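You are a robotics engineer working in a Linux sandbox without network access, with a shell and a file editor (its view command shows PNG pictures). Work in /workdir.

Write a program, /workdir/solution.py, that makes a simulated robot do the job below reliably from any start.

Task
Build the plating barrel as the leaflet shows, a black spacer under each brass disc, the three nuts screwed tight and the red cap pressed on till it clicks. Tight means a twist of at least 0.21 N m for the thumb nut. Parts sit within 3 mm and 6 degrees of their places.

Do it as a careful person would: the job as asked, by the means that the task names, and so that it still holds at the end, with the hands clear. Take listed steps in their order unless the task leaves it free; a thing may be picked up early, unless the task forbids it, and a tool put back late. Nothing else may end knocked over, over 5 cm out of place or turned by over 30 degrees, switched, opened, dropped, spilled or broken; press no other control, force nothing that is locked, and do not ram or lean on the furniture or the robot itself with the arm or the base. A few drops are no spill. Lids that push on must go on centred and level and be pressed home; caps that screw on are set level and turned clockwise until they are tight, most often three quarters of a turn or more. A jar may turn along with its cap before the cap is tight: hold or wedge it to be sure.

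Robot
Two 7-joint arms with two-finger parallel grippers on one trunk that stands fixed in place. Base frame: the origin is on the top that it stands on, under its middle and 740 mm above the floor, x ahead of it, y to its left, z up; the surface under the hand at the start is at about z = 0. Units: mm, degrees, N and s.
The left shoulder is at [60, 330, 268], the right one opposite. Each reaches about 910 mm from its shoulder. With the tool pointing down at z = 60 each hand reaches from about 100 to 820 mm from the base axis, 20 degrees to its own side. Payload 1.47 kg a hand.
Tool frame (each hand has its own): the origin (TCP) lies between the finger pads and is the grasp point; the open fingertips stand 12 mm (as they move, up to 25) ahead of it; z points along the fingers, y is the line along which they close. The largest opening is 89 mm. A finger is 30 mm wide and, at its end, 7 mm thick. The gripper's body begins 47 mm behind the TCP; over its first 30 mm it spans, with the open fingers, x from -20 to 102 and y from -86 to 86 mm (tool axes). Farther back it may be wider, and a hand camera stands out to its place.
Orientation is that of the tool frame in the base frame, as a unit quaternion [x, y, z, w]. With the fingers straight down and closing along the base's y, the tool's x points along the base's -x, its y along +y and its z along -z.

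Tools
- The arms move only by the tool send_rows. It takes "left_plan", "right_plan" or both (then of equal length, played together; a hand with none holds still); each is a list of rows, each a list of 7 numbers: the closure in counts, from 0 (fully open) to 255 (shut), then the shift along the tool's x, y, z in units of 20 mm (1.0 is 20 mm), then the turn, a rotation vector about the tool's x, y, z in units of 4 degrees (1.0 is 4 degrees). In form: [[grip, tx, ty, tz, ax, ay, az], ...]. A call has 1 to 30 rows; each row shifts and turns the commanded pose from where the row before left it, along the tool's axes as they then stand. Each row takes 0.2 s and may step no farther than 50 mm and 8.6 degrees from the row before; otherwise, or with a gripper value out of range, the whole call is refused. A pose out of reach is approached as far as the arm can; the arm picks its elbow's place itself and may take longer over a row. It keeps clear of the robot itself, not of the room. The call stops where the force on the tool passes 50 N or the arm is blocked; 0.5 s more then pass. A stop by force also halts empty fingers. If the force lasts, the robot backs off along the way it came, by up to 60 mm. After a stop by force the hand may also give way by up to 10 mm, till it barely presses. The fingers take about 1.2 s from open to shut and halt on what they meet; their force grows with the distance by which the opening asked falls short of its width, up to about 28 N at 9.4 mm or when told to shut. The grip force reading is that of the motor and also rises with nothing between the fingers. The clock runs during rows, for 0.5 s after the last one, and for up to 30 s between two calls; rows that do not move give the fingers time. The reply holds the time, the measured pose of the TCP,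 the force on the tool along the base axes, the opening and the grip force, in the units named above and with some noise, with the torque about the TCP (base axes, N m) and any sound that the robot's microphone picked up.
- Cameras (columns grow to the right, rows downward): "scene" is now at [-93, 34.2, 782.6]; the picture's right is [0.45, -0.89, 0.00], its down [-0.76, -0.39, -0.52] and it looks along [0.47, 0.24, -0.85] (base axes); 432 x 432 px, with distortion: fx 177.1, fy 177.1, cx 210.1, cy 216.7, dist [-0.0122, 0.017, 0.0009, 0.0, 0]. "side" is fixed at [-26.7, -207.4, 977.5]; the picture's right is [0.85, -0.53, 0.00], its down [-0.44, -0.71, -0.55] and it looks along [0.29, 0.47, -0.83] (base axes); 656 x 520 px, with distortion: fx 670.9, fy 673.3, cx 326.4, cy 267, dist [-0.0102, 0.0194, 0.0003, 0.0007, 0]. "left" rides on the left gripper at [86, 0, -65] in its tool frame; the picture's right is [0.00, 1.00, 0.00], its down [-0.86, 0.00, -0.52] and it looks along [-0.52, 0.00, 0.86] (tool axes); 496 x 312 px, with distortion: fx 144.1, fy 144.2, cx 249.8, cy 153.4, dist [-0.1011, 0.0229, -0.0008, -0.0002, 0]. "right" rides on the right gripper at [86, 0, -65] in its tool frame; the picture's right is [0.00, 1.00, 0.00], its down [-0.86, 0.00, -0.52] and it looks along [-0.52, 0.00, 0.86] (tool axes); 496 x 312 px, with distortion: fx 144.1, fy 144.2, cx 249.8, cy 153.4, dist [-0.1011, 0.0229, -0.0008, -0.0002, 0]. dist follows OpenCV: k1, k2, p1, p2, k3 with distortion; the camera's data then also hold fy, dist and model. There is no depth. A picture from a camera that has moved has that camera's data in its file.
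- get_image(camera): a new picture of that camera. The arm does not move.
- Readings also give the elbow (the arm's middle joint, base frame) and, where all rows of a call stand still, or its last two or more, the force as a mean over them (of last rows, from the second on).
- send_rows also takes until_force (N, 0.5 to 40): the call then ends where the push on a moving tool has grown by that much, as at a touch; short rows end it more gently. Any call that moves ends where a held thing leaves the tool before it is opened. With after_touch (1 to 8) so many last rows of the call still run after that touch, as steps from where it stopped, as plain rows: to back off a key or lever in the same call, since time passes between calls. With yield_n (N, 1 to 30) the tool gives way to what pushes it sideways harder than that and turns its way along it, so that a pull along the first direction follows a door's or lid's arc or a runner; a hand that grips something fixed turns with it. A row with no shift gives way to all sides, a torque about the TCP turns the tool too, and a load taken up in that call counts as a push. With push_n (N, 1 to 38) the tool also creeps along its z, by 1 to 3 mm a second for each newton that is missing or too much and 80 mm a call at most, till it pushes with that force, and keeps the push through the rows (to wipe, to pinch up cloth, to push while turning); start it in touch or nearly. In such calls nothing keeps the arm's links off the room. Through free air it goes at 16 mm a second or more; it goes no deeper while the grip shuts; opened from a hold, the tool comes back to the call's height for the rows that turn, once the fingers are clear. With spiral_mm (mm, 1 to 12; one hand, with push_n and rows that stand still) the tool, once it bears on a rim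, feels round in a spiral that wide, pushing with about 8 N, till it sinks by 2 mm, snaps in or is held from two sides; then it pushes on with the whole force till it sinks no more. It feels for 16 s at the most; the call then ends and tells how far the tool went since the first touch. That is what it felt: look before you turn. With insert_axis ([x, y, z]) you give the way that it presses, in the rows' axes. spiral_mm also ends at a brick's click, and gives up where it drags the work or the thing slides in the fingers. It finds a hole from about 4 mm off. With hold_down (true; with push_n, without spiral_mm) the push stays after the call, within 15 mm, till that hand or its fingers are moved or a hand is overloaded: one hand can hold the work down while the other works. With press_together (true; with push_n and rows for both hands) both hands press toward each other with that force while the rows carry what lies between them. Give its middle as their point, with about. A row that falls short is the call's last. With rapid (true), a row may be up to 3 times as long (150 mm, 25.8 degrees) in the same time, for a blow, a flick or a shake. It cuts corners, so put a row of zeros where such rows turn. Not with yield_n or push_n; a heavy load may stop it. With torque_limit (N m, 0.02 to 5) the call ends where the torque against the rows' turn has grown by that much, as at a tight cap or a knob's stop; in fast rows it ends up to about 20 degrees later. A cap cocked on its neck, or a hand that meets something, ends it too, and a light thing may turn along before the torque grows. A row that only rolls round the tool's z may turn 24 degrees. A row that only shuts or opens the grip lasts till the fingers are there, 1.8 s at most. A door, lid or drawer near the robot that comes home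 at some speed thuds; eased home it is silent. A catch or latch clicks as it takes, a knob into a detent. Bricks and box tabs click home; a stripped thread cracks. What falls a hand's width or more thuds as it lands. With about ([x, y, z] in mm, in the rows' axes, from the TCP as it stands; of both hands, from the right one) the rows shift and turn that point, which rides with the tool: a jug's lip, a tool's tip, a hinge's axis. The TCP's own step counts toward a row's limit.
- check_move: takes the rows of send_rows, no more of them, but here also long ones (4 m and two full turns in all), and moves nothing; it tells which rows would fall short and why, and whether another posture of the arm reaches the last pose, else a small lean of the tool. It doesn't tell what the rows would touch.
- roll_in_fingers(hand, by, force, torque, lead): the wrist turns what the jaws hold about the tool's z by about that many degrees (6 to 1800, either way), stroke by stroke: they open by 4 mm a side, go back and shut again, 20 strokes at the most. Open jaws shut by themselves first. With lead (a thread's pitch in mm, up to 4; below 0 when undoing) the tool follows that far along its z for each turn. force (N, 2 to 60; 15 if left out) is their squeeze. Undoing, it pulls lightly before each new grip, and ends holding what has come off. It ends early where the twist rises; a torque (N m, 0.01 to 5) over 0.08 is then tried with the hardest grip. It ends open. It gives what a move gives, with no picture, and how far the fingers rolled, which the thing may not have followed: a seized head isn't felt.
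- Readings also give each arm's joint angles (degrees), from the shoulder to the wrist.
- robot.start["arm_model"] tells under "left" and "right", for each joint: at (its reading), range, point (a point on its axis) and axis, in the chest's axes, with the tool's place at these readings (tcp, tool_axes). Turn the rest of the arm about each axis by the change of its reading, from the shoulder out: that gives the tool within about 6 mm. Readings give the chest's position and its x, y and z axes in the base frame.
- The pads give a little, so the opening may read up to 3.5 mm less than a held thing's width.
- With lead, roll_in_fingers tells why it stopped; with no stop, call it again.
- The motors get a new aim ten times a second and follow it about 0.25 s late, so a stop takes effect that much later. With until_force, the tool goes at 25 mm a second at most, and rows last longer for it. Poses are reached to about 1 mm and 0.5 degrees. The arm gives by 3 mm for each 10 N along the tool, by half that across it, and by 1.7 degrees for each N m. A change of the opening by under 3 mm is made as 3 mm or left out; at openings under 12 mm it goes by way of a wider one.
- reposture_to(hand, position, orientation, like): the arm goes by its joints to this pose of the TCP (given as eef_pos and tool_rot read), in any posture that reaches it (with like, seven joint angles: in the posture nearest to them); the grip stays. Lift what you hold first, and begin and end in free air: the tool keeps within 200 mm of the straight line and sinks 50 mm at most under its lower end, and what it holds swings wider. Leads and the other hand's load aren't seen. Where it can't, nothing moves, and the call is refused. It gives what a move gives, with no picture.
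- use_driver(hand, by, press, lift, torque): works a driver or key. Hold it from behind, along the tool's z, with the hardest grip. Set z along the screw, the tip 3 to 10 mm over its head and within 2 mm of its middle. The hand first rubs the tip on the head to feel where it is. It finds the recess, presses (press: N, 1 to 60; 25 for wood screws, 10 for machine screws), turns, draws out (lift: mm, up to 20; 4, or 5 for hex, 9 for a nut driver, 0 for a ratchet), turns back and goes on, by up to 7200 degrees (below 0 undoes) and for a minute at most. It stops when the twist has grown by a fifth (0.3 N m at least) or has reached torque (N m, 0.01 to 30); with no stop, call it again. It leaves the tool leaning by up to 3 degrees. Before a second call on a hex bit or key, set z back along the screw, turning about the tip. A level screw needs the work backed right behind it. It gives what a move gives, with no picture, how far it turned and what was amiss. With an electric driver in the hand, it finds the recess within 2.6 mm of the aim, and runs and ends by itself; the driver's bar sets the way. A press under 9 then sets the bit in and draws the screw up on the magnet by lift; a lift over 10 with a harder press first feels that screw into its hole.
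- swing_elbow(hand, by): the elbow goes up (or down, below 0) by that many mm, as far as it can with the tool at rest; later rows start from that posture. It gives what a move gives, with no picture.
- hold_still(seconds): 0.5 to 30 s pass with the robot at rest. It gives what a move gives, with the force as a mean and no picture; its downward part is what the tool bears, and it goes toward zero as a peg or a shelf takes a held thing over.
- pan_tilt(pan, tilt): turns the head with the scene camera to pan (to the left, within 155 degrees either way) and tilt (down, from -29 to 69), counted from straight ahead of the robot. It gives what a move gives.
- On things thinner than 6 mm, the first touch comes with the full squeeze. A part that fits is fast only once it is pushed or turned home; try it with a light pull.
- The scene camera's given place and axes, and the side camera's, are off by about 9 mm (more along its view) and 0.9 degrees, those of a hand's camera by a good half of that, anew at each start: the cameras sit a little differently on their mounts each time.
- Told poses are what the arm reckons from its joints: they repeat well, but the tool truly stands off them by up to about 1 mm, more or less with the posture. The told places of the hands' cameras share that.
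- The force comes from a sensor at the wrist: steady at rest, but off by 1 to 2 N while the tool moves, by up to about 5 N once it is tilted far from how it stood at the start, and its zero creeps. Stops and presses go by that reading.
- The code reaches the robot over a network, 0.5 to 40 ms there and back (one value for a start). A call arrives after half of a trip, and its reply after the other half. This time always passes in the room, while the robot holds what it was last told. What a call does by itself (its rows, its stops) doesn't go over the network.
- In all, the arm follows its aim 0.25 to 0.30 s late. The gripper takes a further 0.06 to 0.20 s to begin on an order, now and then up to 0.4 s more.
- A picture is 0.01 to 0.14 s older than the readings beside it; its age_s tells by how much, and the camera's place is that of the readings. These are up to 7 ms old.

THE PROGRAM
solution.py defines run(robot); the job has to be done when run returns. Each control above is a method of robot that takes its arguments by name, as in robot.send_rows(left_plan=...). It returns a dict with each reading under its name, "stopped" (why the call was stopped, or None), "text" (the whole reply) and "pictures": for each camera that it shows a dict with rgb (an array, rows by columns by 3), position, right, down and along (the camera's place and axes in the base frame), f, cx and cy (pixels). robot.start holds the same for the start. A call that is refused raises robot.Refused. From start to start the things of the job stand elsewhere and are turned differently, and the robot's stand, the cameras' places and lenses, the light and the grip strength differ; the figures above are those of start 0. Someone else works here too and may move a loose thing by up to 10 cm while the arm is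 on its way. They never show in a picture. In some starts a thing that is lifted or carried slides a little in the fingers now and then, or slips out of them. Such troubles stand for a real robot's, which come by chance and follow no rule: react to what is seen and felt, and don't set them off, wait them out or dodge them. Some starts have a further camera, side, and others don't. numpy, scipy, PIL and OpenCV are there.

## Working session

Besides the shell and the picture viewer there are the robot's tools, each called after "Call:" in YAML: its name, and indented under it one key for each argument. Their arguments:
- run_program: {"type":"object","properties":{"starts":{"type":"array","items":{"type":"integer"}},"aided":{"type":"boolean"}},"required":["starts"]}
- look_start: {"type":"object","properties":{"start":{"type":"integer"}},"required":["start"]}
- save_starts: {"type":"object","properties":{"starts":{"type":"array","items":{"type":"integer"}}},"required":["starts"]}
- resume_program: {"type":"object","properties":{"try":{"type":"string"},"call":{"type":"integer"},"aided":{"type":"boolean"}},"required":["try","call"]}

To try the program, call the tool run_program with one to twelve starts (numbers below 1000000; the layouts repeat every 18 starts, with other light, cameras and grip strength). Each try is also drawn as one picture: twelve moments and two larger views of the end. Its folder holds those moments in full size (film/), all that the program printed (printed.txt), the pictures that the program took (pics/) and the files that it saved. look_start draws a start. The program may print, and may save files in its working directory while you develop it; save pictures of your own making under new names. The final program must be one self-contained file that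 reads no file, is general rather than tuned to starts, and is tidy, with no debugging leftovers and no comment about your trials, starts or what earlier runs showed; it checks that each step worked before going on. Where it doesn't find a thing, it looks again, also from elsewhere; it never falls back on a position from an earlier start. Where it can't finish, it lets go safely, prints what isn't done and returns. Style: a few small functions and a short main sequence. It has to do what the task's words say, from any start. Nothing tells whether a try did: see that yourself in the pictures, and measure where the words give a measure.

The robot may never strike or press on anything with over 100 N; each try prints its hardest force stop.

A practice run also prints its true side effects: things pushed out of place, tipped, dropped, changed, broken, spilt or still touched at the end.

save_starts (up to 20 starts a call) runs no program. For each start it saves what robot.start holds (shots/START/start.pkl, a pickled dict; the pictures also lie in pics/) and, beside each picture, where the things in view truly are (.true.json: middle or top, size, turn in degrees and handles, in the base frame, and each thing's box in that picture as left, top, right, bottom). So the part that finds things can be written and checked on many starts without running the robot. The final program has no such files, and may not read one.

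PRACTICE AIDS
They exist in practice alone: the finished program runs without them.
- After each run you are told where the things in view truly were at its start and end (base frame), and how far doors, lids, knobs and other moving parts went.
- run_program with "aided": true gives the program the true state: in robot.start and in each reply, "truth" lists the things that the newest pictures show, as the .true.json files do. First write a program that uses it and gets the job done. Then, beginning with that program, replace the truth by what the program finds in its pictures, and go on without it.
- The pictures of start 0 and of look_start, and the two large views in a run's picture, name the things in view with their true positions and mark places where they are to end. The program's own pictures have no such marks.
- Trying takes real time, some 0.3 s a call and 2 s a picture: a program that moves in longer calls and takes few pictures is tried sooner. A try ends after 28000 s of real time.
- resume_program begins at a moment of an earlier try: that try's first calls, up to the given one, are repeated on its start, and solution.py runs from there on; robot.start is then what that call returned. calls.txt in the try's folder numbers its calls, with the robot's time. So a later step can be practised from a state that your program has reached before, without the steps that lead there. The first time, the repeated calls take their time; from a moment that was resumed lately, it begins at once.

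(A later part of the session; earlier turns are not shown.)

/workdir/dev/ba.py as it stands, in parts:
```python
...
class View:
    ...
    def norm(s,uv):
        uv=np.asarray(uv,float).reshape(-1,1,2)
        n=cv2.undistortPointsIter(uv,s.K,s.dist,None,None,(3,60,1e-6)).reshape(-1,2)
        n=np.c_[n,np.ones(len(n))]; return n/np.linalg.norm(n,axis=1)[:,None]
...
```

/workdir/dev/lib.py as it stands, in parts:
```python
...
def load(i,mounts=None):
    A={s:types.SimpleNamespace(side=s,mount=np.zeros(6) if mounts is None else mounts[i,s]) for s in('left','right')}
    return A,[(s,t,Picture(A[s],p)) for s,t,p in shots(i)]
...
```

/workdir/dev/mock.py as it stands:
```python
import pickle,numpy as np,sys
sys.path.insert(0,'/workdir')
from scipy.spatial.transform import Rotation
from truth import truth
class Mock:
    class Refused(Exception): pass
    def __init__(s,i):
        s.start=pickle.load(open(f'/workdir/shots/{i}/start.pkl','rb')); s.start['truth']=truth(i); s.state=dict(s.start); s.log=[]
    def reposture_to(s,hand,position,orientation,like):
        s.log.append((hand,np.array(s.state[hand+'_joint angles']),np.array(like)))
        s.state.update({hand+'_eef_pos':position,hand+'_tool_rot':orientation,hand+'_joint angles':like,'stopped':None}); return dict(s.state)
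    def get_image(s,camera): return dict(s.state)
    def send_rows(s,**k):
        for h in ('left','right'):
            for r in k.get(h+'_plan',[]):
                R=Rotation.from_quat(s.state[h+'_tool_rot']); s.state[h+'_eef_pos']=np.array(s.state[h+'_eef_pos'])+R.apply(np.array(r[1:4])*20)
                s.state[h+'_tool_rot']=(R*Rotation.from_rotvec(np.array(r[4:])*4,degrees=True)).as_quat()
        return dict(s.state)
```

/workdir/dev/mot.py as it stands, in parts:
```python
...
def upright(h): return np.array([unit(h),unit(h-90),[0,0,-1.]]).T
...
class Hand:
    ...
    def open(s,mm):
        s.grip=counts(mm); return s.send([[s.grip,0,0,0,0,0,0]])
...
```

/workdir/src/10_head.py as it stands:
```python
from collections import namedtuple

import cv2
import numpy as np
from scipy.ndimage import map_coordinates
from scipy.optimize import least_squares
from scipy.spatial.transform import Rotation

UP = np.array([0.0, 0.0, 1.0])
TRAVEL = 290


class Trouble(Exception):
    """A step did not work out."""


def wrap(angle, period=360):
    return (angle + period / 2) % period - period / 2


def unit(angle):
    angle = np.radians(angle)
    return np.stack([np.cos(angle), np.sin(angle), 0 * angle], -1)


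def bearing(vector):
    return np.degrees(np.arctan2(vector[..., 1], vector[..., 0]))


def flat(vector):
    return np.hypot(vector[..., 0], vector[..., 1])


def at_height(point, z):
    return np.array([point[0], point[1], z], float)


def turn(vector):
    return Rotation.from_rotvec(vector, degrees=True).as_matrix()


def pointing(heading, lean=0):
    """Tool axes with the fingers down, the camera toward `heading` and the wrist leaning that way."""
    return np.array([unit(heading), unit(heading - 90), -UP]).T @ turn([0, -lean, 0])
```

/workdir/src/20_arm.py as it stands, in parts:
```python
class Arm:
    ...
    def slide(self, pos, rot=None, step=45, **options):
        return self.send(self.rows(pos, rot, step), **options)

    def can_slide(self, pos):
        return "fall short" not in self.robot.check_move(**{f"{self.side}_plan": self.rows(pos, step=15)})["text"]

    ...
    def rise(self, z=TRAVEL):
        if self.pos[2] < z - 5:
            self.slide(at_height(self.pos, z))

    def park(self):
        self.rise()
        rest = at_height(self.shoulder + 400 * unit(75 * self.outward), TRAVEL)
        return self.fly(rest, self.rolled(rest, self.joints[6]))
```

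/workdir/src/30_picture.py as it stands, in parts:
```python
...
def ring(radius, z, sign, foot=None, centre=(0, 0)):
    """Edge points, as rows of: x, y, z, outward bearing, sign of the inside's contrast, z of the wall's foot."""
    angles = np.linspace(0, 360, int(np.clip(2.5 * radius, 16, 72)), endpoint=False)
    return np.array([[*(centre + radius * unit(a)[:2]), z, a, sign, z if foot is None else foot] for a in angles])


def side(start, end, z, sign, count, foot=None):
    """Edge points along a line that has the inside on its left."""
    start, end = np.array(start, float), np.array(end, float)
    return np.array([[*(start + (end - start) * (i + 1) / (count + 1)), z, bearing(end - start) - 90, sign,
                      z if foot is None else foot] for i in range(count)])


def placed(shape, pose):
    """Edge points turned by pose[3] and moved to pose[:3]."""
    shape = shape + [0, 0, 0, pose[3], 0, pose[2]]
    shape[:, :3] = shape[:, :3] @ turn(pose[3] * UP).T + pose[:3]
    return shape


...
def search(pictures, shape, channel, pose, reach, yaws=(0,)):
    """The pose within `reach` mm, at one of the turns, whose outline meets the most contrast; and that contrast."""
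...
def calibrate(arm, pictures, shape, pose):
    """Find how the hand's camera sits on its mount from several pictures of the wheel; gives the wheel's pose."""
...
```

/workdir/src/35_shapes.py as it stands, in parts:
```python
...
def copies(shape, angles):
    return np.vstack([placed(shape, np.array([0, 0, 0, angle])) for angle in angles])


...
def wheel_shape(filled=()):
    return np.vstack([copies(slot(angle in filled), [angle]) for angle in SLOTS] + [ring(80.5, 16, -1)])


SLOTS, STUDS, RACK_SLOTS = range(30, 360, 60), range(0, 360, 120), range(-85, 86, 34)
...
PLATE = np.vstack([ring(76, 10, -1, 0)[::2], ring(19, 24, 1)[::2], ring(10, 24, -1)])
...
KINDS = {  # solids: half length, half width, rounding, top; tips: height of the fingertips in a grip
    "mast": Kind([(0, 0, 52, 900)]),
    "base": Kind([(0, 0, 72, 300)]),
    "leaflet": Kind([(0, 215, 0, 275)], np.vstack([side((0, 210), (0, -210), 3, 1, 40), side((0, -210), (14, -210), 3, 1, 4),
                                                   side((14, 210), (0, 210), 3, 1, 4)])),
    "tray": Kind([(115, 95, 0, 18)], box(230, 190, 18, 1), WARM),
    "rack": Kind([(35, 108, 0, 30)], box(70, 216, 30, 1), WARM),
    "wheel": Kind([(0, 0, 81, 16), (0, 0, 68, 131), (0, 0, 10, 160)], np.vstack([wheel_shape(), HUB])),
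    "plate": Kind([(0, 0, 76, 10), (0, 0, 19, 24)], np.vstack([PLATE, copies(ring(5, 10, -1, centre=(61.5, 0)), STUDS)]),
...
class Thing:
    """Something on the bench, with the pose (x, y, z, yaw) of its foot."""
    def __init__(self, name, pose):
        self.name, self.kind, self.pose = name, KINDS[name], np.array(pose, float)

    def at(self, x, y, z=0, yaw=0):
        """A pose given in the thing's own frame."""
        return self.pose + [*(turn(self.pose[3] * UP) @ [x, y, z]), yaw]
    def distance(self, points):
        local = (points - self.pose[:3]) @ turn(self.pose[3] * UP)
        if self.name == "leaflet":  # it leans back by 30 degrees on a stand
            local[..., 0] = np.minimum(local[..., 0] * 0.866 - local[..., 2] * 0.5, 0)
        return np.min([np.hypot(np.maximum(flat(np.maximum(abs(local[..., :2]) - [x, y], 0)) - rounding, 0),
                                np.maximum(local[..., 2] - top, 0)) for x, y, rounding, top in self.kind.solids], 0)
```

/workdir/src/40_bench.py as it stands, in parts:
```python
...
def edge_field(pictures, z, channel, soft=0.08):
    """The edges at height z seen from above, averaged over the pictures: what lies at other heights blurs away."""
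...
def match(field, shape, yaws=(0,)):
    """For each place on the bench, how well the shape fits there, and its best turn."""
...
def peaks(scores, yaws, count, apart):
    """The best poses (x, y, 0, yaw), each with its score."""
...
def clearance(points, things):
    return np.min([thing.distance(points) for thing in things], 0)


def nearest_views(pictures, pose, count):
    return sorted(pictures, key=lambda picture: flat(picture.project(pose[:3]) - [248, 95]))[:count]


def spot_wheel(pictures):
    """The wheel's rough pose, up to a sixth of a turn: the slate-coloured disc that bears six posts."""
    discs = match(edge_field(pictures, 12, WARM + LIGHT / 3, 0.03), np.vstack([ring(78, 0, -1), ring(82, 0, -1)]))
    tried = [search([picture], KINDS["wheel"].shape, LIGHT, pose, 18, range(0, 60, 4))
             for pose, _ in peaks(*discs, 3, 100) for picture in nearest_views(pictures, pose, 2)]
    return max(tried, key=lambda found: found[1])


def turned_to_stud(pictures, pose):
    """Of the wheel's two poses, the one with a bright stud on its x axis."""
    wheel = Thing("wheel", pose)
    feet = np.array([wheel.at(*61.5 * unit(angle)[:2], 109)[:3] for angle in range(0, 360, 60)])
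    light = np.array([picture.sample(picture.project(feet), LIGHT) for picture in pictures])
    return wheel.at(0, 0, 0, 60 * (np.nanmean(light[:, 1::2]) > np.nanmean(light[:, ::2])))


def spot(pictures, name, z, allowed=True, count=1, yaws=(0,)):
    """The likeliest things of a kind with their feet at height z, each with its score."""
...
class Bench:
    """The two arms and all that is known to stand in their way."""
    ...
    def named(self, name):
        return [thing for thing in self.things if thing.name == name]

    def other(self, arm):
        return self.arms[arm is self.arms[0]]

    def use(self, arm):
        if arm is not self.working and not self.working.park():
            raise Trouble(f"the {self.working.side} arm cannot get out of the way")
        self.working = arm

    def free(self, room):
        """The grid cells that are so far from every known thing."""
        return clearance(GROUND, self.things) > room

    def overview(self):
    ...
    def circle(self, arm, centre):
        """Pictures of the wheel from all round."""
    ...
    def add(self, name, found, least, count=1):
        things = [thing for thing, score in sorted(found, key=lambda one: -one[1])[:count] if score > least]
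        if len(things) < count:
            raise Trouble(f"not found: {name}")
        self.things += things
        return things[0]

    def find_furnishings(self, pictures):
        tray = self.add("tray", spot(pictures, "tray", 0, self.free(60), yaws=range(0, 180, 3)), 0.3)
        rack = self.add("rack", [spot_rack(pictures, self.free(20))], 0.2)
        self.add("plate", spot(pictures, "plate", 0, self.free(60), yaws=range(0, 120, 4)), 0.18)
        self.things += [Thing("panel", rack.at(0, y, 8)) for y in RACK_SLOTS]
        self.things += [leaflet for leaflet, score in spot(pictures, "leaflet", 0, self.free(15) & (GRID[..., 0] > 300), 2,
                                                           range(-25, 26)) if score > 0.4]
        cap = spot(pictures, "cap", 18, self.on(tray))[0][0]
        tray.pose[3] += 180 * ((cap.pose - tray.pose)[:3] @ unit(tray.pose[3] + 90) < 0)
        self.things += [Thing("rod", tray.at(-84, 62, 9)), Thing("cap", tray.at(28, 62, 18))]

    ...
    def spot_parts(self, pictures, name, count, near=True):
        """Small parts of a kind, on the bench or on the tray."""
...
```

```bash
cd /workdir; python3 - <<'E'
s=open('/workdir/src/40_bench.py').read()
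a=s.index('def spot_wheel');b=s.index('def turned_to_stud')
s=s[:a]+'''def spot_slate(pictures, name, shape, allowed=True):
    """The wheel or the end plate: the slate-coloured disc whose details fit best; and its score."""
    scores, yaws = match(edge_field(pictures, 12, WARM + LIGHT / 3, 0.04), np.vstack([ring(78, 0, -1), ring(82, 0, -1)]))
    pose, score = max((search([picture], shape, LIGHT, pose, 18, range(0, 120, 4))
                       for pose, _ in peaks(np.where(allowed, scores, -1), yaws, 3, 100)
                       for picture in nearest_views(pictures, pose, 2)), key=lambda found: found[1])
    return Thing(name, pose), score


'''+s[b:]
s=s.replace('''spot(pictures, "plate", 0, self.free(60), yaws=range(0, 120, 4)), 0.18)''','''[spot_slate(pictures, "plate", KINDS["plate"].shape, self.free(60))], 0.2)''')
s=s.replace("if score > 0.4]","if score > 0.38]")
s=s.replace('''    def find_furnishings''','''    def survey(self):
        """Find everything, and calibrate the hand cameras on the wheel."""
        pictures = self.overview()
        self.wheel = self.add("wheel", [spot_slate(pictures, "wheel", KINDS["wheel"].shape)], 0.25)
        for arm in self.arms[::-1]:
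            close = self.circle(arm, self.wheel.pose[:3])
            self.wheel.pose = turned_to_stud(close, calibrate(arm, close, self.wheel.shape, self.wheel.pose))
            pictures += close
        self.find_furnishings(pictures)
        for name, count in (("nut", 3), ("disc", 3), ("bush", 1), ("spacer", 3)):
            self.add(name, self.spot_parts(pictures, name, count), 0.3, count)

    def find_furnishings''')
open('/workdir/src/40_bench.py','w').write(s)
s=open('/workdir/src/35_shapes.py').read()
s=s.replace('''np.array(pose, float)

    def at''','''np.array(pose, float)
        self.shape = self.kind.shape

    def at''')
open('/workdir/src/35_shapes.py','w').write(s)
E
cat > src/50_plan.py <<'E'
Plan = namedtuple("Plan", "cost arm thing heading lean")


def gripper(opening):
    """Points on the underside of the gripper and its camera, in the tool frame."""
    half = opening / 2
    fingers = [(15, half, 25), (15, half + 7, 25), (15, half + 13, 14), (15, half + 13, -22),
               (8, 52 + 0.42 * opening, -35 - 0.35 * opening), (30, 50, -85), (30, 45, -260)]
    body = [(-50, 30, -260), (-58, 18, -131), (-58, 18, -75), (-27, 45, -75), (-20, 50, -47), (20, 50, -47), (30, 45, -85),
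            (55, 15, -100), (73, 15, -72), (90, 15, -62), (110, 15, -92), (50, 30, -170), (50, 30, -260)]
    fingers, body = (np.vstack([np.linspace(a, b, 2 + int(np.linalg.norm(np.subtract(a, b)) / 8))
                                for a, b in zip(corners, corners[1:])]) for corners in (fingers, body))
    return np.vstack([fingers * [x, y, 1] for x in np.linspace(-1, 1, 5) for y in (-1, 1)]
                     + [body * [1, y, 1] for y in np.linspace(-1, 1, 7)])


def grasp(thing, heading, lean=0):
    """The tool's pose with the fingers on a thing; a leaning tool holds it near the pads' lower corners."""
    rot = pointing(heading, lean)
    lowest = 25 * np.cos(np.radians(lean)) + 15 * abs(np.sin(np.radians(lean)))
    return at_height(thing.pose[:3] - rot @ [8 * np.sign(lean), 0, 20], thing.pose[2] + thing.kind.tips + lowest), rot


def plans(bench, thing, arms, leans=(0,)):
    """The ways to have the fingers on a thing where it stands, or is to stand; the best first."""
    body, found = gripper(thing.kind.width + 14), []
    near = [other for other in bench.things if 0 < other.distance(thing.pose[:3]) < 300]
    for arm, lean, heading in product(arms, leans, thing.pose[3] + np.arange(0, 360, thing.kind.period)):
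        pos, rot = grasp(thing, heading, lean)
        wrist = pos - 247 * rot[:, 2] - arm.shoulder
        roll, span = wrap(heading - bearing(wrist)), np.hypot(flat(wrist) - 76, wrist[2])
        if span > 103 and flat(wrist) < 660 and abs(roll) < 155:
            points = pos + body @ rot.T
            room = min(clearance(points, near).min(), flat(points - bench.other(arm).shoulder).min() - 127)
            strain = abs(roll) / 60 + max(0, 125 - span) / 10 + max(0, flat(wrist) - 540) / 40 + abs(lean) / 15
            if room > 2:
                found.append(Plan(strain + max(0, 14 - room) / 2 + (arm is not bench.working), arm, thing, heading, lean))
    return sorted(found, key=lambda plan: plan.cost)


def hover(bench, options, opening=None):
    """Fly to above the first of the plans that the arm can really get down to."""
    for plan in options[:10]:
        pos, rot = grasp(plan.thing, plan.heading, plan.lean)
        bench.use(plan.arm)
        plan.arm.rise()
        if opening:
            plan.arm.fingers(opening)
        if plan.arm.fly(at_height(pos, TRAVEL), rot) and plan.arm.can_slide(pos):
            return plan
    raise Trouble("out of reach")


def free_spots(bench, name, start):
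    """Roomy places amid the kit to set a part down, the handiest first."""
    ys = [thing.pose[1] for thing in bench.things if thing.name in ("tray", "rack", "wheel")]
    spots = np.array([[x, y, 0] for x in range(100, 470, 15) for y in np.arange(min(ys) - 60, max(ys) + 150, 15)])
    room = np.minimum(clearance(spots, bench.things), clearance(spots, bench.named("base")) - 90)
    order = np.argsort(flat(spots - start) / 20 - np.minimum(room, 60))
    return [Thing(name, [*spots[i], 0]) for i in order[:40] if room[i] > 35]
E
sed -i 's/^from collections import namedtuple$/from collections import namedtuple\nfrom itertools import product/' src/10_head.py
cat > src/60_handle.py <<'E'
FEEL = [(0, 0), (1.3, 0), (-1.3, 0), (0, 1.3), (0, -1.3), (2.6, 0), (-2.6, 0), (1.5, 1.5), (-1.5, -1.5), (1.5, -1.5),
        (-1.5, 1.5), (0, 2.6), (0, -2.6)]


class Hold:
    """A thing between the fingers, and how it sits there."""

    def __init__(self, arm, thing, lean):
        self.arm, self.thing, self.lean, self.width = arm, thing, lean, float(arm.opening)
        self.offset = (thing.pose[:3] - arm.pos) @ arm.rot * [1, 0, 1]
        self.twist = wrap(thing.pose[3] - bearing(arm.rot[:, 0]), 120) * (thing.name == "plate")

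    def pose(self):
        return np.array([*(self.arm.pos + self.arm.rot @ self.offset), bearing(self.arm.rot[:, 0]) + self.twist])

    def tool(self, pose, z=None):
        """The tool's pose that puts the thing at a pose, or at height z above it."""
        rot = pointing(pose[3] - self.twist, self.lean)
        return at_height(pose, pose[2] if z is None else z) - rot @ self.offset, rot

    def check(self):
        if self.arm.opening < self.width - 2.5:
            raise Trouble(f"the {self.thing.name} has slipped out of the fingers")

    def release(self):
        self.arm.fingers(max(14, self.width + 9))
        self.arm.slide(self.arm.pos + 20 * UP, step=10)


def lower(arm, pos, speed=25, force=6):
    """Go down gently; False if something is in the way."""
    for _ in range(4):
        count = min(np.linalg.norm(pos - arm.pos) / (speed / 5) / 30, 4)
        if arm.slide(arm.pos + (pos - arm.pos) / max(count, 1), step=speed / 5, until_force=force)["stopped"]:
            return False
        if count <= 1:
            break
    return True


def locate(thing, pictures, reach=14):
    """Bring a thing's pose up to date; False if the pictures don't show it there."""
    turning = thing.kind.period > 15
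    pose, score = search(pictures, thing.shape, thing.kind.channel, thing.pose, reach, (-4, -2, 0, 2, 4) if turning else (0,))
    pose, support = fit(pictures, thing.shape, thing.kind.channel, pose, (0, 1, 3) if turning else (0, 1))
    if support > 0.15:
        thing.pose = pose
    return support > 0.15


def pick(bench, options):
    _, arm, thing, heading, lean = hover(bench, options, options[0].thing.kind.width + 14)
    arm.slide(grasp(thing, heading, lean)[0] + 55 * UP, step=30)
    turned = thing.pose[3]
    if not locate(thing, [arm.look()]):
        raise Trouble(f"the {thing.name} is not where it was")
    pos, rot = grasp(thing, heading + thing.pose[3] - turned, lean)
    arm.slide(pos + 36 * UP, rot, step=10)
    if not lower(arm, pos):
        raise Trouble(f"something is in the way of the fingers at the {thing.name}")
    arm.fingers(0)
    if abs(arm.opening - thing.kind.width) > 2:
        arm.fingers(thing.kind.width + 14)
        raise Trouble(f"missed the {thing.name}")
    hold = Hold(arm, thing, lean)
    bench.things.remove(thing)
    arm.slide(arm.pos + 40 * UP, step=8)
    arm.look()
    arm.rise()
    hold.check()
    return hold


def set_aside(bench, hold, arms):
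    """Stand the part where one of these arms can take it upright."""
    options = [plan for spot in free_spots(bench, hold.thing.name, hold.arm.pos) if plans(bench, spot, arms)
               for plan in plans(bench, spot, [hold.arm], [hold.lean])[:1]]
    plan = hover(bench, options)
    pose = plan.thing.pose + [0, 0, 0, plan.heading]
    hold.arm.slide(*hold.tool(pose, 25), step=30)
    lower(hold.arm, hold.tool(pose, 0.5)[0], 12)
    hold.check()
    bench.things.append(Thing(hold.thing.name, pose))
    hold.release()


def fetch(bench, name, place):
    """Get a part into a hand and above its place (x, y, z, yaw) on the wheel; gives the hold and the place as turned."""
    for _ in range(3):
        goal = Thing(name, bench.wheel.at(*place))
        onward = {plan.arm: plan.cost for plan in plans(bench, goal, bench.arms)[::-1]}
        leans = (0, 20, -20, 35, -35) if name in ("spacer", "disc", "nut", "bush") else (0,)
        options = [plan for thing in bench.named(name) for plan in plans(bench, thing, bench.arms, leans)]
        options.sort(key=lambda plan: plan.cost + (12 if plan.lean else onward.get(plan.arm, 12)))
        if not options or not onward:
            raise Trouble(f"no way to bring the {name}")
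        hold = pick(bench, options)
        if hold.arm in onward and not hold.lean:
            plan = hover(bench, plans(bench, goal, [hold.arm]))
            hold.check()
            return hold, (*place[:3], plan.heading - bench.wheel.pose[3])
        set_aside(bench, hold, list(onward))
    raise Trouble(f"no way to bring the {name}")


def sight(bench, hold, place, z):
    """Come down to height z above the place and see exactly where the wheel is."""
    hold.arm.slide(at_height(hold.arm.pos, z), step=30)
    picture = hold.arm.look()
    if not locate(bench.wheel, [picture]):
        raise Trouble("the wheel is not where it was")
    hold.check()
    return picture, bench.wheel.at(*place)


def enter(hold, pose, rim, depth=5):
    """Bring the thing's foot in past a rim at that height, feeling about for the way in."""
    for shift in FEEL:
        aim = pose + [*(hold.arm.rot @ [*shift, 0]), 0]
        hold.arm.slide(*hold.tool(aim, rim + 4), step=15)
        if lower(hold.arm, hold.tool(aim, rim - depth)[0], 7, 4):
            return aim
        hold.arm.slide(hold.tool(aim, rim + 4)[0], step=5)
        hold.check()
    raise Trouble(f"the {hold.thing.name} will not go in")


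def seat(hold, pose):
    """Lower the thing to its pose and let go."""
    lower(hold.arm, hold.tool(pose, pose[2] + 3)[0], 25, 8)
    lower(hold.arm, hold.tool(pose, pose[2] - 0.5)[0], 7, 5)
    hold.check()
    if hold.pose()[2] > pose[2] + 2:
        raise Trouble(f"the {hold.thing.name} will not go home")
    hold.release()
E
cat > src/70_steps.py <<'E'
def rod_top(bench, picture):
    """Where the top of the rod is; it can lean a little in the hub."""
    pose = search([picture], KINDS["rod"].shape, RED, bench.wheel.at(0, 0, 16), 6)[0]
    pose = fit([picture], KINDS["rod"].shape, RED, pose)[0]
    return bench.wheel.pose[:2]


def fit_rod(bench):
    hold, place = fetch(bench, "rod", (0, 0, 16, 0))
    sight(bench, hold, place, TRAVEL)
    hold.arm.slide(*hold.tool(bench.wheel.at(*place), 150))
    pose = enter(hold, sight(bench, hold, place, 190)[1], 26)
    seat(hold, pose)
    bench.wheel.shape = wheel_shape()


def thread(bench, name, z):
    """Slip a spacer or a disc over the rod, as far down as the hand can follow it."""
    hold, place = fetch(bench, name, (0, 0, max(z, 78.5), 0))
    picture, pose = sight(bench, hold, place, 220)
    pose[:2] = rod_top(bench, picture)
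    seat(hold, enter(hold, pose, 147))
    hold.arm.rise(200)
    hold.arm.look()


def fit_panel(bench, angle, filled):
    hold, place = fetch(bench, "panel", (*52 * unit(angle)[:2], 16, angle + 90))
    seat(hold, enter(hold, sight(bench, hold, place, 255)[1], 107.5))
    bench.wheel.shape = wheel_shape(filled)
    hold.arm.rise(200)
    hold.arm.look()


def fit_plate(bench):
    hold, place = fetch(bench, "plate", (0, 0, 107.5, 0))
    hold.arm.slide(at_height(hold.arm.pos, 200), step=30)
    hold.arm.look()
    seat(hold, enter(hold, bench.wheel.at(*place), 131))
    bench.wheel.shape = np.vstack([placed(PLATE, [0, 0, 107.5, 0]), copies(ring(4, 131, 1, centre=(61.5, 0)), STUDS)])
    hold.arm.rise(200)
    hold.arm.look()
E
cat > src/90_main.py <<'E'
def run(robot):
    bench = Bench(robot)
    bench.survey()
    fit_rod(bench)
    for layer in range(3):
        thread(bench, "spacer", 30 + 24 * layer)
        thread(bench, "disc", 46 + 24 * layer)
    for count, angle in enumerate(SLOTS, 1):
        fit_panel(bench, angle, SLOTS[:count])
    fit_plate(bench)
    bench.working.park()
E
sed -i 's/np.vstack(\[wheel_shape(), HUB\])),/np.vstack([wheel_shape(), HUB]), period=120),/' src/35_shapes.py
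cat > dev/hooks.py <<'E'
# executed after src in the same namespace: logging for development runs
import time,pickle,traceback,functools
np.set_printoptions(suppress=True,precision=1,linewidth=200)
DEV=dict(t=0,n=0,truth=None,pics=[])
def log(*a):
    with open('log.txt','a') as f: print(f"{DEV['t']:6.1f} #{DEV['n']}",*a,file=f)
class Spy:
    def __init__(s,robot): s.r=robot; s.start=robot.start; s.Refused=robot.Refused
    def __getattr__(s,name):
        f=getattr(s.r,name)
        def g(**k):
            DEV['n']+=1
            try: rep=f(**k)
            except s.Refused as e:
                log('  refused',name,str(e)[:150]); raise
            DEV['t']=rep.get('time',DEV['t'])
            if rep.get('truth') is not None and name=='get_image': DEV['truth']=rep['truth']
            if name=='check_move':
                if 'fall short' in rep['text']: log('  short',rep['text'][:160].replace('\n',' '))
            elif name!='get_image':
                h=k.get('hand') or ('left' if 'left_plan' in k else 'right')
                with open('moves.txt','a') as o: print(f"{DEV['t']:6.1f} #{DEV['n']}",name[:4],h[0],np.array(rep[h+'_eef_pos']),'F',np.array(rep[h+'_contact_force']),'T',rep[h+'_torque'],'op',rep[h+'_opening'],{a:b for a,b in k.items() if a in('until_force','push_n','torque_limit')} or '',(rep.get('stopped') or '')[:100],rep.get('heard') or '',file=o)
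                if rep.get('stopped') or rep.get('heard'): log('  !',h[0],np.array(rep[h+'_eef_pos']),'F',np.array(rep[h+'_contact_force']),'T',rep[h+'_torque'],'op',rep[h+'_opening'],(rep.get('stopped') or '')[:90],rep.get('heard') or '')
            return rep
        return g
def true_near(name,pose):
    T=DEV['truth']
    if not T: return None
    T=T['things'] if isinstance(T,dict) else T
    c=[t for t in T if name in t['name']]
    if not c: return None
    t=min(c,key=lambda t:np.linalg.norm(np.array(t['centre'])-pose[:3]))
    return np.array([*t['centre'][:2],t['foot_top_z'][0],t['yaw'],t['tilt']],float)
_look=Arm.look
def look(self):
    p=_look(self); hold=DEV.get('hold'); tag=[f.name for f in traceback.extract_stack()[-3:-1]]
    rec=dict(n=DEV['n'],side=self.side,pos=self.pos,rot=self.rot,opening=float(self.opening),mount=self.mount,tag=tag,truth=DEV['truth'],
      things=[(t.name,t.pose.copy()) for t in DEV['bench'].things] if 'bench' in DEV else [],hold=None)
    if hold is not None and self.grip==255:
        rec['hold']=(hold.thing.name,hold.pose(),hold.lean); t=true_near(hold.thing.name,hold.pose())
        if t is not None: log('  inhand',hold.thing.name,'true-est(tool)',(t[:3]-hold.pose()[:3])@self.rot,'tilt',t[4],'op',self.opening)
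    DEV['pics'].append(rec); pickle.dump(DEV['pics'],open('pics.pkl','wb')); p.n=len(DEV['pics'])
    return p
Arm.look=look
def after(owner,name,fn):
    f=owner[name] if isinstance(owner,dict) else getattr(owner,name)
    @functools.wraps(f)
    def g(*a,**k):
        r=f(*a,**k); fn(r,*a,**k); return r
    if isinstance(owner,dict): owner[name]=g
    else: setattr(owner,name,g)
G_=globals()
after(Hold,'__init__',lambda r,s,*a:(DEV.update(hold=s),log('  held',s.thing.name,s.width)))
after(Bench,'__init__',lambda r,s,*a:DEV.update(bench=s))
after(Bench,'survey',lambda r,s:log('survey',*[f"{t.name}{t.pose.astype(int)}" for t in s.things[3:] if t.name!='panel'],[a.mount for a in s.arms]))
after(G_,'hover',lambda r,*a:log('hover',r.thing.name,r.arm.side[0],r.thing.pose[:3].astype(int),f"h={wrap(r.heading):.0f} lean={r.lean} cost={r.cost:.1f}"))
after(G_,'search',lambda r,*a,**k:DEV.update(score=r[1]))
after(G_,'fit',lambda r,*a,**k:DEV.update(support=r[1],fit=r[0]))
_locate=locate
def locate(thing,pictures,*a,**k):
    old=thing.pose.copy(); r=_locate(thing,pictures,*a,**k); t=true_near(thing.name,DEV['fit'])
    log('  locate',thing.name,f"pic{pictures[0].n}",r,'moved',(DEV['fit']-old)[[0,1,3]],f"score {DEV['score']:.2f} support {DEV['support']:.2f}",'' if t is None else f"err {wrap(DEV['fit']-t[:4],60)[[0,1,3]]}")
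    return r
after(G_,'rod_top',lambda r,b,p:log('  rodtop',f"pic{p.n}",(DEV['fit']-b.wheel.pose)[:2]@p.arm.rot[:2,:2],f"score {DEV['score']:.2f} support {DEV['support']:.2f}"))
_run=run
def run(robot):
    try: _run(Spy(robot))
    except Exception: log(traceback.format_exc()); print(traceback.format_exc()[-600:])
    log('end cpu',time.process_time())
E
cat > dev/build.py <<'E'
import glob,sys
src='\n\n'.join(open(f).read() for f in sorted(glob.glob('/workdir/src/*.py')))
if 'dev' in sys.argv: src+='\n\n'+open('/workdir/dev/hooks.py').read()
for f in sys.argv[1:]:
    if f.endswith('.py'): src+='\n\n'+open(f).read()
open('/workdir/solution.py','w').write(src)
E
cd dev; cat > t19.py <<'E'
from lib import *
from mock import Mock
SC=pickle.load(open('scenes.pkl','rb'))
for i in range(18):
    b=Bench(Mock(i)); b.things=[Thing(*x) for x in SC[i]]; b.wheel=b.named('wheel')[0]; t=time.time(); o=[]
    f=lambda P:''.join(f"{s[0]}{min([p.cost for p in P if p.arm.side==s],default=99):.0f}" for s in('left','right') if any(p.arm.side==s for p in P)) or 'NONE'
    def both(th):
        P=plans(b,th,b.arms)
        if P: return f(P)
        P=plans(b,th,b.arms,(20,-20,35,-35)); return 'LEAN'+f(P)+(f"@{P[0].lean}" if P else '')
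    o.append('rod '+both(b.named('rod')[0])); b.things.remove(b.named('rod')[0])
    o.append('C '+f(plans(b,Thing('disc',b.wheel.at(0,0,78)),b.arms)))
    for n in('spacer','disc','panel','plate','nut','bush','cap'):
        o.append(n[:3]+' '+' '.join(both(th) for th in b.named(n)))
        if n=='panel': o.append('S '+' '.join(f(plans(b,Thing('panel',b.wheel.at(*52*unit(a)[:2],16,a+90)),b.arms)) for a in SLOTS))
        b.things=[x for x in b.things if x.name!=n]
    print(i,*o,sep='|')
print(time.time()-t)
E
python3 t19.py
```

```text
0|rod l1r0|C l1r2|spa l1r2 l2 LEANl4@35|dis l5 l1r0 l2r0|pan l5 l5 l5 l5 l5 l5|S l2r3 l1 l2r3 l2r2 l1r2 l2r2|pla l2|nut l1r0 l2r0 l1r0|bus LEANNONE|cap l1r0
1|rod l1r1|C l1|spa LEANl5@35 LEANl2@20 LEANNONE|dis l1r0 l2r0 LEANl3@20|pan l5 l5 l4 l4 l4 l5|S l2 l1 l2 l2 l1r4 l2|pla l1|nut l1r0 l1r0 l1r0|bus l1r2|cap l1r0
2|rod l1r0|C l1r1|spa l2r0 l3r4 l1r1|dis LEANl3@20 l1r0 l1r0|pan l5 l5 l5 l5 l5 l5|S l2r2 l1r3 l2r2 l2r0 l1r1 l2r0|pla l2|nut l2r0 l4r0 l1r0|bus l4r3|cap l2r0
3|rod l2r0|C l1r0|spa l2r1 LEANl8r7@-35 l7r1|dis r2 l5r4 r0|pan l5r4 l5r4 l5r4 l5r4 l5 l6|S l2r1 l1r1 l2r1 l1r0 l2r1 l2r0|pla l1|nut r0 r0 LEANl10r1@20|bus r0|cap r0
4|rod l2r0|C l1r0|spa l1r0 l8 l3r0|dis l1r0 l4r1 r0|pan l5r5 l4r5 l4r4 l4r4 l4 l4|S l2r1 l1r1 l2r1 l2r0 l1r1 l2r0|pla l1|nut r0 r1 l6r1|bus LEANl3r3@20|cap l4r0
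5|rod l1r0|C l1r0|spa l2r0 l1r0 l1r0|dis l1r3 l1r0 l1r0|pan l5 l5 l5 l5 l5 l10|S l2r0 l1r1 l2r1 l2r0 l2r1 l1r2|pla l2|nut l7r3 l3r0 r2|bus l1r1|cap l2r0
6|rod l1r0|C l1r0|spa l2r5 l1r0 LEANr2@35|dis l1r0 l1r0 l3r0|pan l5 l5r6 l5r5 l4r5 l4 l6|S l2r0 l1r1 l2r1 l2r0 l1r1 l2r1|pla l1|nut l2r2 LEANr1@20 r0|bus l2r0|cap l2r0
7|rod l1r0|C l1r0|spa l1r0 l2r1 l4r0|dis l1r0 r1 r1|pan l5r6 l5r5 l5r5 l4r4 l4r4 l4r4|S l1r1 l2r1 l2r0 l1r1 l2r1 l2r0|pla l1|nut r0 l4r0 LEANl6r1@20|bus LEANr1@20|cap l3r0
8|rod l1r0|C l1r0|spa l1r0 l1r0 l3r1|dis LEANNONE l4r6 LEANNONE|pan l5 l5 l5 l5 l5r6 l5|S l2r2 l2r0 l1r1 l2r1 l2r0 l1r2|pla l1|nut l8r6 l4r0 r0|bus l1r1|cap l5r4
9|rod l1r0|C l1r3|spa l4r4 l1r0 l1r0|dis l1r3 l1r1 l1r2|pan l5 l5 l5 l5 l5 l6|S l2 l1r2 l2r2 l2r3 l1 l2|pla l1|nut l1r0 l1r0 l2r0|bus l2r0|cap l1r0
10|rod l1r0|C l1r2|spa l2r0 LEANl2r3@20 l2r1|dis l3r2 LEANl4@35 l1r1|pan l5 l5 l5 l5 l5 LEANl6@35|S l2r3 l1 l2r3 l2r2 l1r2 l2r2|pla l2|nut LEANl7r8@20 l2r0 l1r0|bus l1r2|cap l1r0
11|rod l1r0|C l1r0|spa l1r0 r0 LEANr1@20|dis l1r1 l3r0 r0|pan l5r6 l5r5 l5r5 l5r5 l5r4 l4r4|S l2r1 l2r0 l1r1 l2r1 l2r0 l1r1|pla l2|nut l1r0 r0 l6r6|bus l1r0|cap l4r0
12|rod l1r0|C l1|spa l1r0 l6r6 l6r5|dis l1r1 l2r2 l1r1|pan l4 l4 l4 l4r7 l4 l4|S l4 NONE l3r1 l1 NONE l2|pla l1|nut l7r1 l2r1 l1r0|bus r0|cap l1r0
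13|rod r0|C l1r0|spa l3r0 l1r0 l1r1|dis r0 r2 l4r0|pan l4r3 l4r3 l4r3 l4r2 l4r3 l4r3|S r1 r1 l3r0 l1r1 l2r1 l2r0|pla l1r4|nut r0 r0 r0|bus l2r0|cap r0
14|rod r0|C l1r0|spa l2r1 r9 LEANr4@35|dis r1 r1 l2r2|pan l4r3 l4r3 l4r3 l4r3 l4r3 l4r3|S l2r1 l1r1 l2r0 l1r1 l2r1 l4r0|pla l2r1|nut r4 r0 r1|bus l2r0|cap r0
15|rod l1r0|C l1r2|spa l1 l1r1 LEANl2r6@20|dis l1r0 l1r0 l1r0|pan l5 l5 l5 l5 l4 l4|S l2r2 l2 l1 l2 l1r3 l2r2|pla l1|nut l1r0 l1r1 l3r0|bus l2r2|cap l1r0
16|rod l1r0|C l1r0|spa LEANl7r8@35 l3r1 LEANr1@20|dis l1r0 l2r0 l3r1|pan l5r4 l5r4 l4r4 l4 l5 l6|S l2r1 l1r1 l2r1 l2r0 l1r1 l2r0|pla l1|nut l2r1 l4r1 r0|bus l1r0|cap l4r0
17|rod l1r0|C l1|spa l1r2 LEANl7r9@20 l3|dis l1r0 LEANl3@20 l1r0|pan l5 l5 l5 l5 l4 l4|S l1 NONE l2 l2r2 l2r2 l2r4|pla l1|nut l1r1 l5r4 l1r0|bus l1r0|cap l1r0
0.6768958568572998
```

```bash
cd /workdir; sed -i 's/if 0 < other.distance(thing.pose\[:3\]) < 300/if 0.5 < other.distance(thing.pose[:3]) < 300/' src/50_plan.py; python3 dev/build.py dev; python3 -m py_compile solution.py
```

```text
(no output)
```

Call:
run_program:
  starts: [5,9,13]
  aided: true

```text
start 5: the program ran to its end; ended at 350 s after 271 calls; force stops 0; side effects: pb panel1 is still touched; picture: runs/023_start5/film.png
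truly, at the start (base frame, mm): barrel gear wheel middle [259.0, 144.0, 65.0], turned 44.0 degrees; punched panel middle [196.0, 330.0, 53.0], turned -90.0 degrees; punched panel middle [230.0, 330.0, 53.0], turned -90.0 degrees; punched panel middle [264.0, 330.0, 53.0], turned -90.0 degrees; punched panel middle [298.0, 330.0, 53.0], turned -90.0 degrees; punched panel middle [332.0, 330.0, 53.0], turned -90.0 degrees; punched panel middle [366.0, 330.0, 53.0], turned -90.0 degrees; contact rod middle [366.0, -42.0, 74.0], turned -88.0 degrees; spacer middle [437.0, -52.0, 8.0], turned 141.0 degrees; contact disc middle [406.0, 229.0, 4.0], turned 97.0 degrees; spacer middle [244.0, -104.0, 26.0], turned -88.0 degrees; contact disc middle [144.0, -7.0, 4.0], turned -28.0 degrees; spacer middle [247.0, -160.0, 26.0], turned -88.0 degrees; contact disc middle [309.0, -157.0, 22.0], turned -88.0 degrees; end plate middle [331.0, 494.0, 12.0], turned 36.0 degrees; bearing bush middle [417.0, 104.0, 11.0], turned 130.0 degrees
truly, at the end (base frame, mm): barrel gear wheel middle [259.0, 144.0, 65.0], turned 44.0 degrees; punched panel middle [196.0, 331.0, 53.0], turned -90.0 degrees; punched panel middle [208.0, 172.0, 154.0], turned 44.0 degrees; punched panel middle [264.0, 330.0, 53.0], turned -90.0 degrees; punched panel middle [298.0, 330.0, 53.0], turned -90.0 degrees; punched panel middle [332.0, 330.0, 53.0], turned -90.0 degrees; punched panel middle [366.0, 330.0, 53.0], turned -90.0 degrees; contact rod middle [259.0, 144.0, 82.0], turned -77.0 degrees; spacer middle [259.0, 144.0, 86.0], turned 96.0 degrees; contact disc middle [259.0, 144.0, 74.0], turned 60.0 degrees; spacer middle [259.0, 143.0, 62.0], turned -74.0 degrees; contact disc middle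 [259.0, 144.0, 50.0], turned 14.0 degrees; spacer middle [259.0, 144.0, 38.0], turned -66.0 degrees; contact disc middle [259.0, 144.0, 98.0], turned -58.0 degrees; end plate middle [331.0, 494.0, 12.0], turned 36.0 degrees; bearing bush middle [417.0, 104.0, 11.0], turned 130.0 degrees
Traceback (most recent call last):
  File "solution.py", line 863, in run
    try: _run(Spy(robot))
         ~~~~^^^^^^^^^^^^
  File "solution.py", line 792, in run
    fit_panel(bench, angle, SLOTS[:count])
    ~~~~~~~~~^^^^^^^^^^^^^^^^^^^^^^^^^^^^^
  File "solution.py", line 768, in fit_panel
    seat(hold, enter(hold, sight(bench, hold, place, 255)[1], 107.5))
               ~~~~~^^^^^^^^^^^^^^^^^^^^^^^^^^^^^^^^^^^^^^^^^^^^^^^^
  File "solution.py", line 727, in enter
    raise Trouble(f"the {hold.thing.name} will not go in")
<run_path>.Trouble: the panel will not go in

start 9: the program ran to its end; ended at 129 s after 83 calls; force stops 0; side effects: none; picture: runs/023_start9/film.png
truly, at the start (base frame, mm): barrel gear wheel middle [241.0, 252.0, 65.0], turned 95.0 degrees; punched panel middle [180.0, 413.0, 53.0], turned -84.0 degrees; punched panel middle [213.0, 416.0, 53.0], turned -84.0 degrees; punched panel middle [247.0, 420.0, 53.0], turned -84.0 degrees; punched panel middle [281.0, 423.0, 53.0], turned -84.0 degrees; punched panel middle [315.0, 427.0, 53.0], turned -84.0 degrees; punched panel middle [349.0, 430.0, 53.0], turned -84.0 degrees; contact rod middle [352.0, 52.0, 74.0], turned -90.0 degrees; spacer middle [443.0, 82.0, 8.0], turned -35.0 degrees; contact disc middle [151.0, 94.0, 4.0], turned 55.0 degrees; spacer middle [137.0, 36.0, 8.0], turned 5.0 degrees; contact disc middle [432.0, 128.0, 4.0], turned 94.0 degrees; spacer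 middle [229.0, -61.0, 26.0], turned -90.0 degrees; contact disc middle [380.0, 219.0, 4.0], turned 82.0 degrees; end plate middle [310.0, 610.0, 12.0], turned -114.0 degrees; bearing bush middle [335.0, 127.0, 11.0], turned 99.0 degrees
truly, at the end (base frame, mm): barrel gear wheel middle [241.0, 252.0, 65.0], turned 95.0 degrees; punched panel middle [180.0, 413.0, 53.0], turned -84.0 degrees; punched panel middle [213.0, 416.0, 53.0], turned -84.0 degrees; punched panel middle [247.0, 420.0, 53.0], turned -84.0 degrees; punched panel middle [281.0, 423.0, 53.0], turned -84.0 degrees; punched panel middle [315.0, 427.0, 53.0], turned -84.0 degrees; punched panel middle [349.0, 430.0, 53.0], turned -84.0 degrees; contact rod middle [241.0, 252.0, 82.0], turned -65.0 degrees; spacer middle [443.0, 82.0, 8.0], turned -35.0 degrees; contact disc middle [151.0, 94.0, 4.0], turned 55.0 degrees; spacer middle [57.0, 50.0, 8.0], turned 10.0 degrees; contact disc middle [432.0, 128.0, 4.0], turned 94.0 degrees; spacer middle [229.0, -61.0, 26.0], turned -90.0 degrees; contact disc middle [380.0, 219.0, 4.0], turned 82.0 degrees; end plate middle [310.0, 610.0, 12.0], turned -114.0 degrees; bearing bush middle [335.0, 127.0, 11.0], turned 99.0 degrees
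cent call last):
  File "solution.py", line 863, in run
    try: _run(Spy(robot))
         ~~~~^^^^^^^^^^^^
  File "solution.py", line 789, in run
    thread(bench, "spacer", 30 + 24 * layer)
    ~~~~~~^^^^^^^^^^^^^^^^^^^^^^^^^^^^^^^^^^
  File "solution.py", line 758, in thread
    hold, place = fetch(bench, name, (0, 0, max(z, 78.5), 0))
                  ~~~~~^^^^^^^^^^^^^^^^^^^^^^^^^^^^^^^^^^^^^^
  File "solution.py", line 699, in fetch
    hold = pick(bench, options)
  File "solution.py", line 666, in pick
    raise Trouble(f"missed the {thing.name}")
<run_path>.Trouble: missed the spacer

start 13: the program ran to its end; ended at 358 s after 274 calls; force stops 0; side effects: pb panel2 is still touched; picture: runs/023_start13/film.png
truly, at the start (base frame, mm): barrel gear wheel middle [211.0, -166.0, 65.0], turned 89.0 degrees; punched panel middle [136.0, 39.0, 53.0], turned -110.0 degrees; punched panel middle [168.0, 27.0, 53.0], turned -110.0 degrees; punched panel middle [200.0, 16.0, 53.0], turned -110.0 degrees; punched panel middle [232.0, 4.0, 53.0], turned -110.0 degrees; punched panel middle [264.0, -8.0, 53.0], turned -110.0 degrees; punched panel middle [296.0, -19.0, 53.0], turned -110.0 degrees; contact rod middle [360.0, -334.0, 74.0], turned -92.0 degrees; spacer middle [407.0, -62.0, 8.0], turned 72.0 degrees; contact disc middle [145.0, -489.0, 4.0], turned 87.0 degrees; spacer middle [361.0, -119.0, 8.0], turned 10.0 degrees; contact disc middle [433.0, -330.0, 4.0], turned -6.0 degrees; spacer middle [396.0, -176.0, 8.0], turned 130.0 degrees; contact disc middle [363.0, -243.0, 4.0], turned 14.0 degrees; end plate middle [465.0, 174.0, 12.0], turned -179.0 degrees; bearing bush middle [427.0, -113.0, 11.0], turned 113.0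 degrees
truly, at the end (base frame, mm): barrel gear wheel middle [211.0, -166.0, 65.0], turned 89.0 degrees; punched panel middle [136.0, 39.0, 53.0], turned -110.0 degrees; punched panel middle [167.0, 27.0, 53.0], turned -110.0 degrees; punched panel middle [226.0, -111.0, 157.0], turned 149.0 degrees; punched panel middle [231.0, 4.0, 53.0], turned -110.0 degrees; punched panel middle [263.0, -8.0, 53.0], turned -110.0 degrees; punched panel middle [295.0, -19.0, 53.0], turned -110.0 degrees; contact rod middle [211.0, -166.0, 82.0], turned -45.0 degrees; spacer middle [212.0, -166.0, 86.0], turned 41.0 degrees; contact disc middle [211.0, -166.0, 98.0], turned 175.0 degrees; spacer middle [211.0, -167.0, 38.0], turned 39.0 degrees; contact disc middle [212.0, -166.0, 74.0], turned 23.0 degrees; spacer middle [211.0, -166.0, 62.0], turned 147.0 degrees; contact disc middle [211.0, -166.0, 50.0], turned 37.0 degrees; end plate middle [465.0, 174.0, 12.0], turned -179.0 degrees; bearing bush middle [427.0, -113.0, 11.0], turned 113.0 degrees
Traceback (most recent call last):
  File "solution.py", line 863, in run
    try: _run(Spy(robot))
         ~~~~^^^^^^^^^^^^
  File "solution.py", line 792, in run
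    fit_panel(bench, angle, SLOTS[:count])
    ~~~~~~~~~^^^^^^^^^^^^^^^^^^^^^^^^^^^^^
  File "solution.py", line 768, in fit_panel
    seat(hold, enter(hold, sight(bench, hold, place, 255)[1], 107.5))
               ~~~~~^^^^^^^^^^^^^^^^^^^^^^^^^^^^^^^^^^^^^^^^^^^^^^^^
  File "solution.py", line 727, in enter
    raise Trouble(f"the {hold.thing.name} will not go in")
<run_path>.Trouble: the panel will not go in
```

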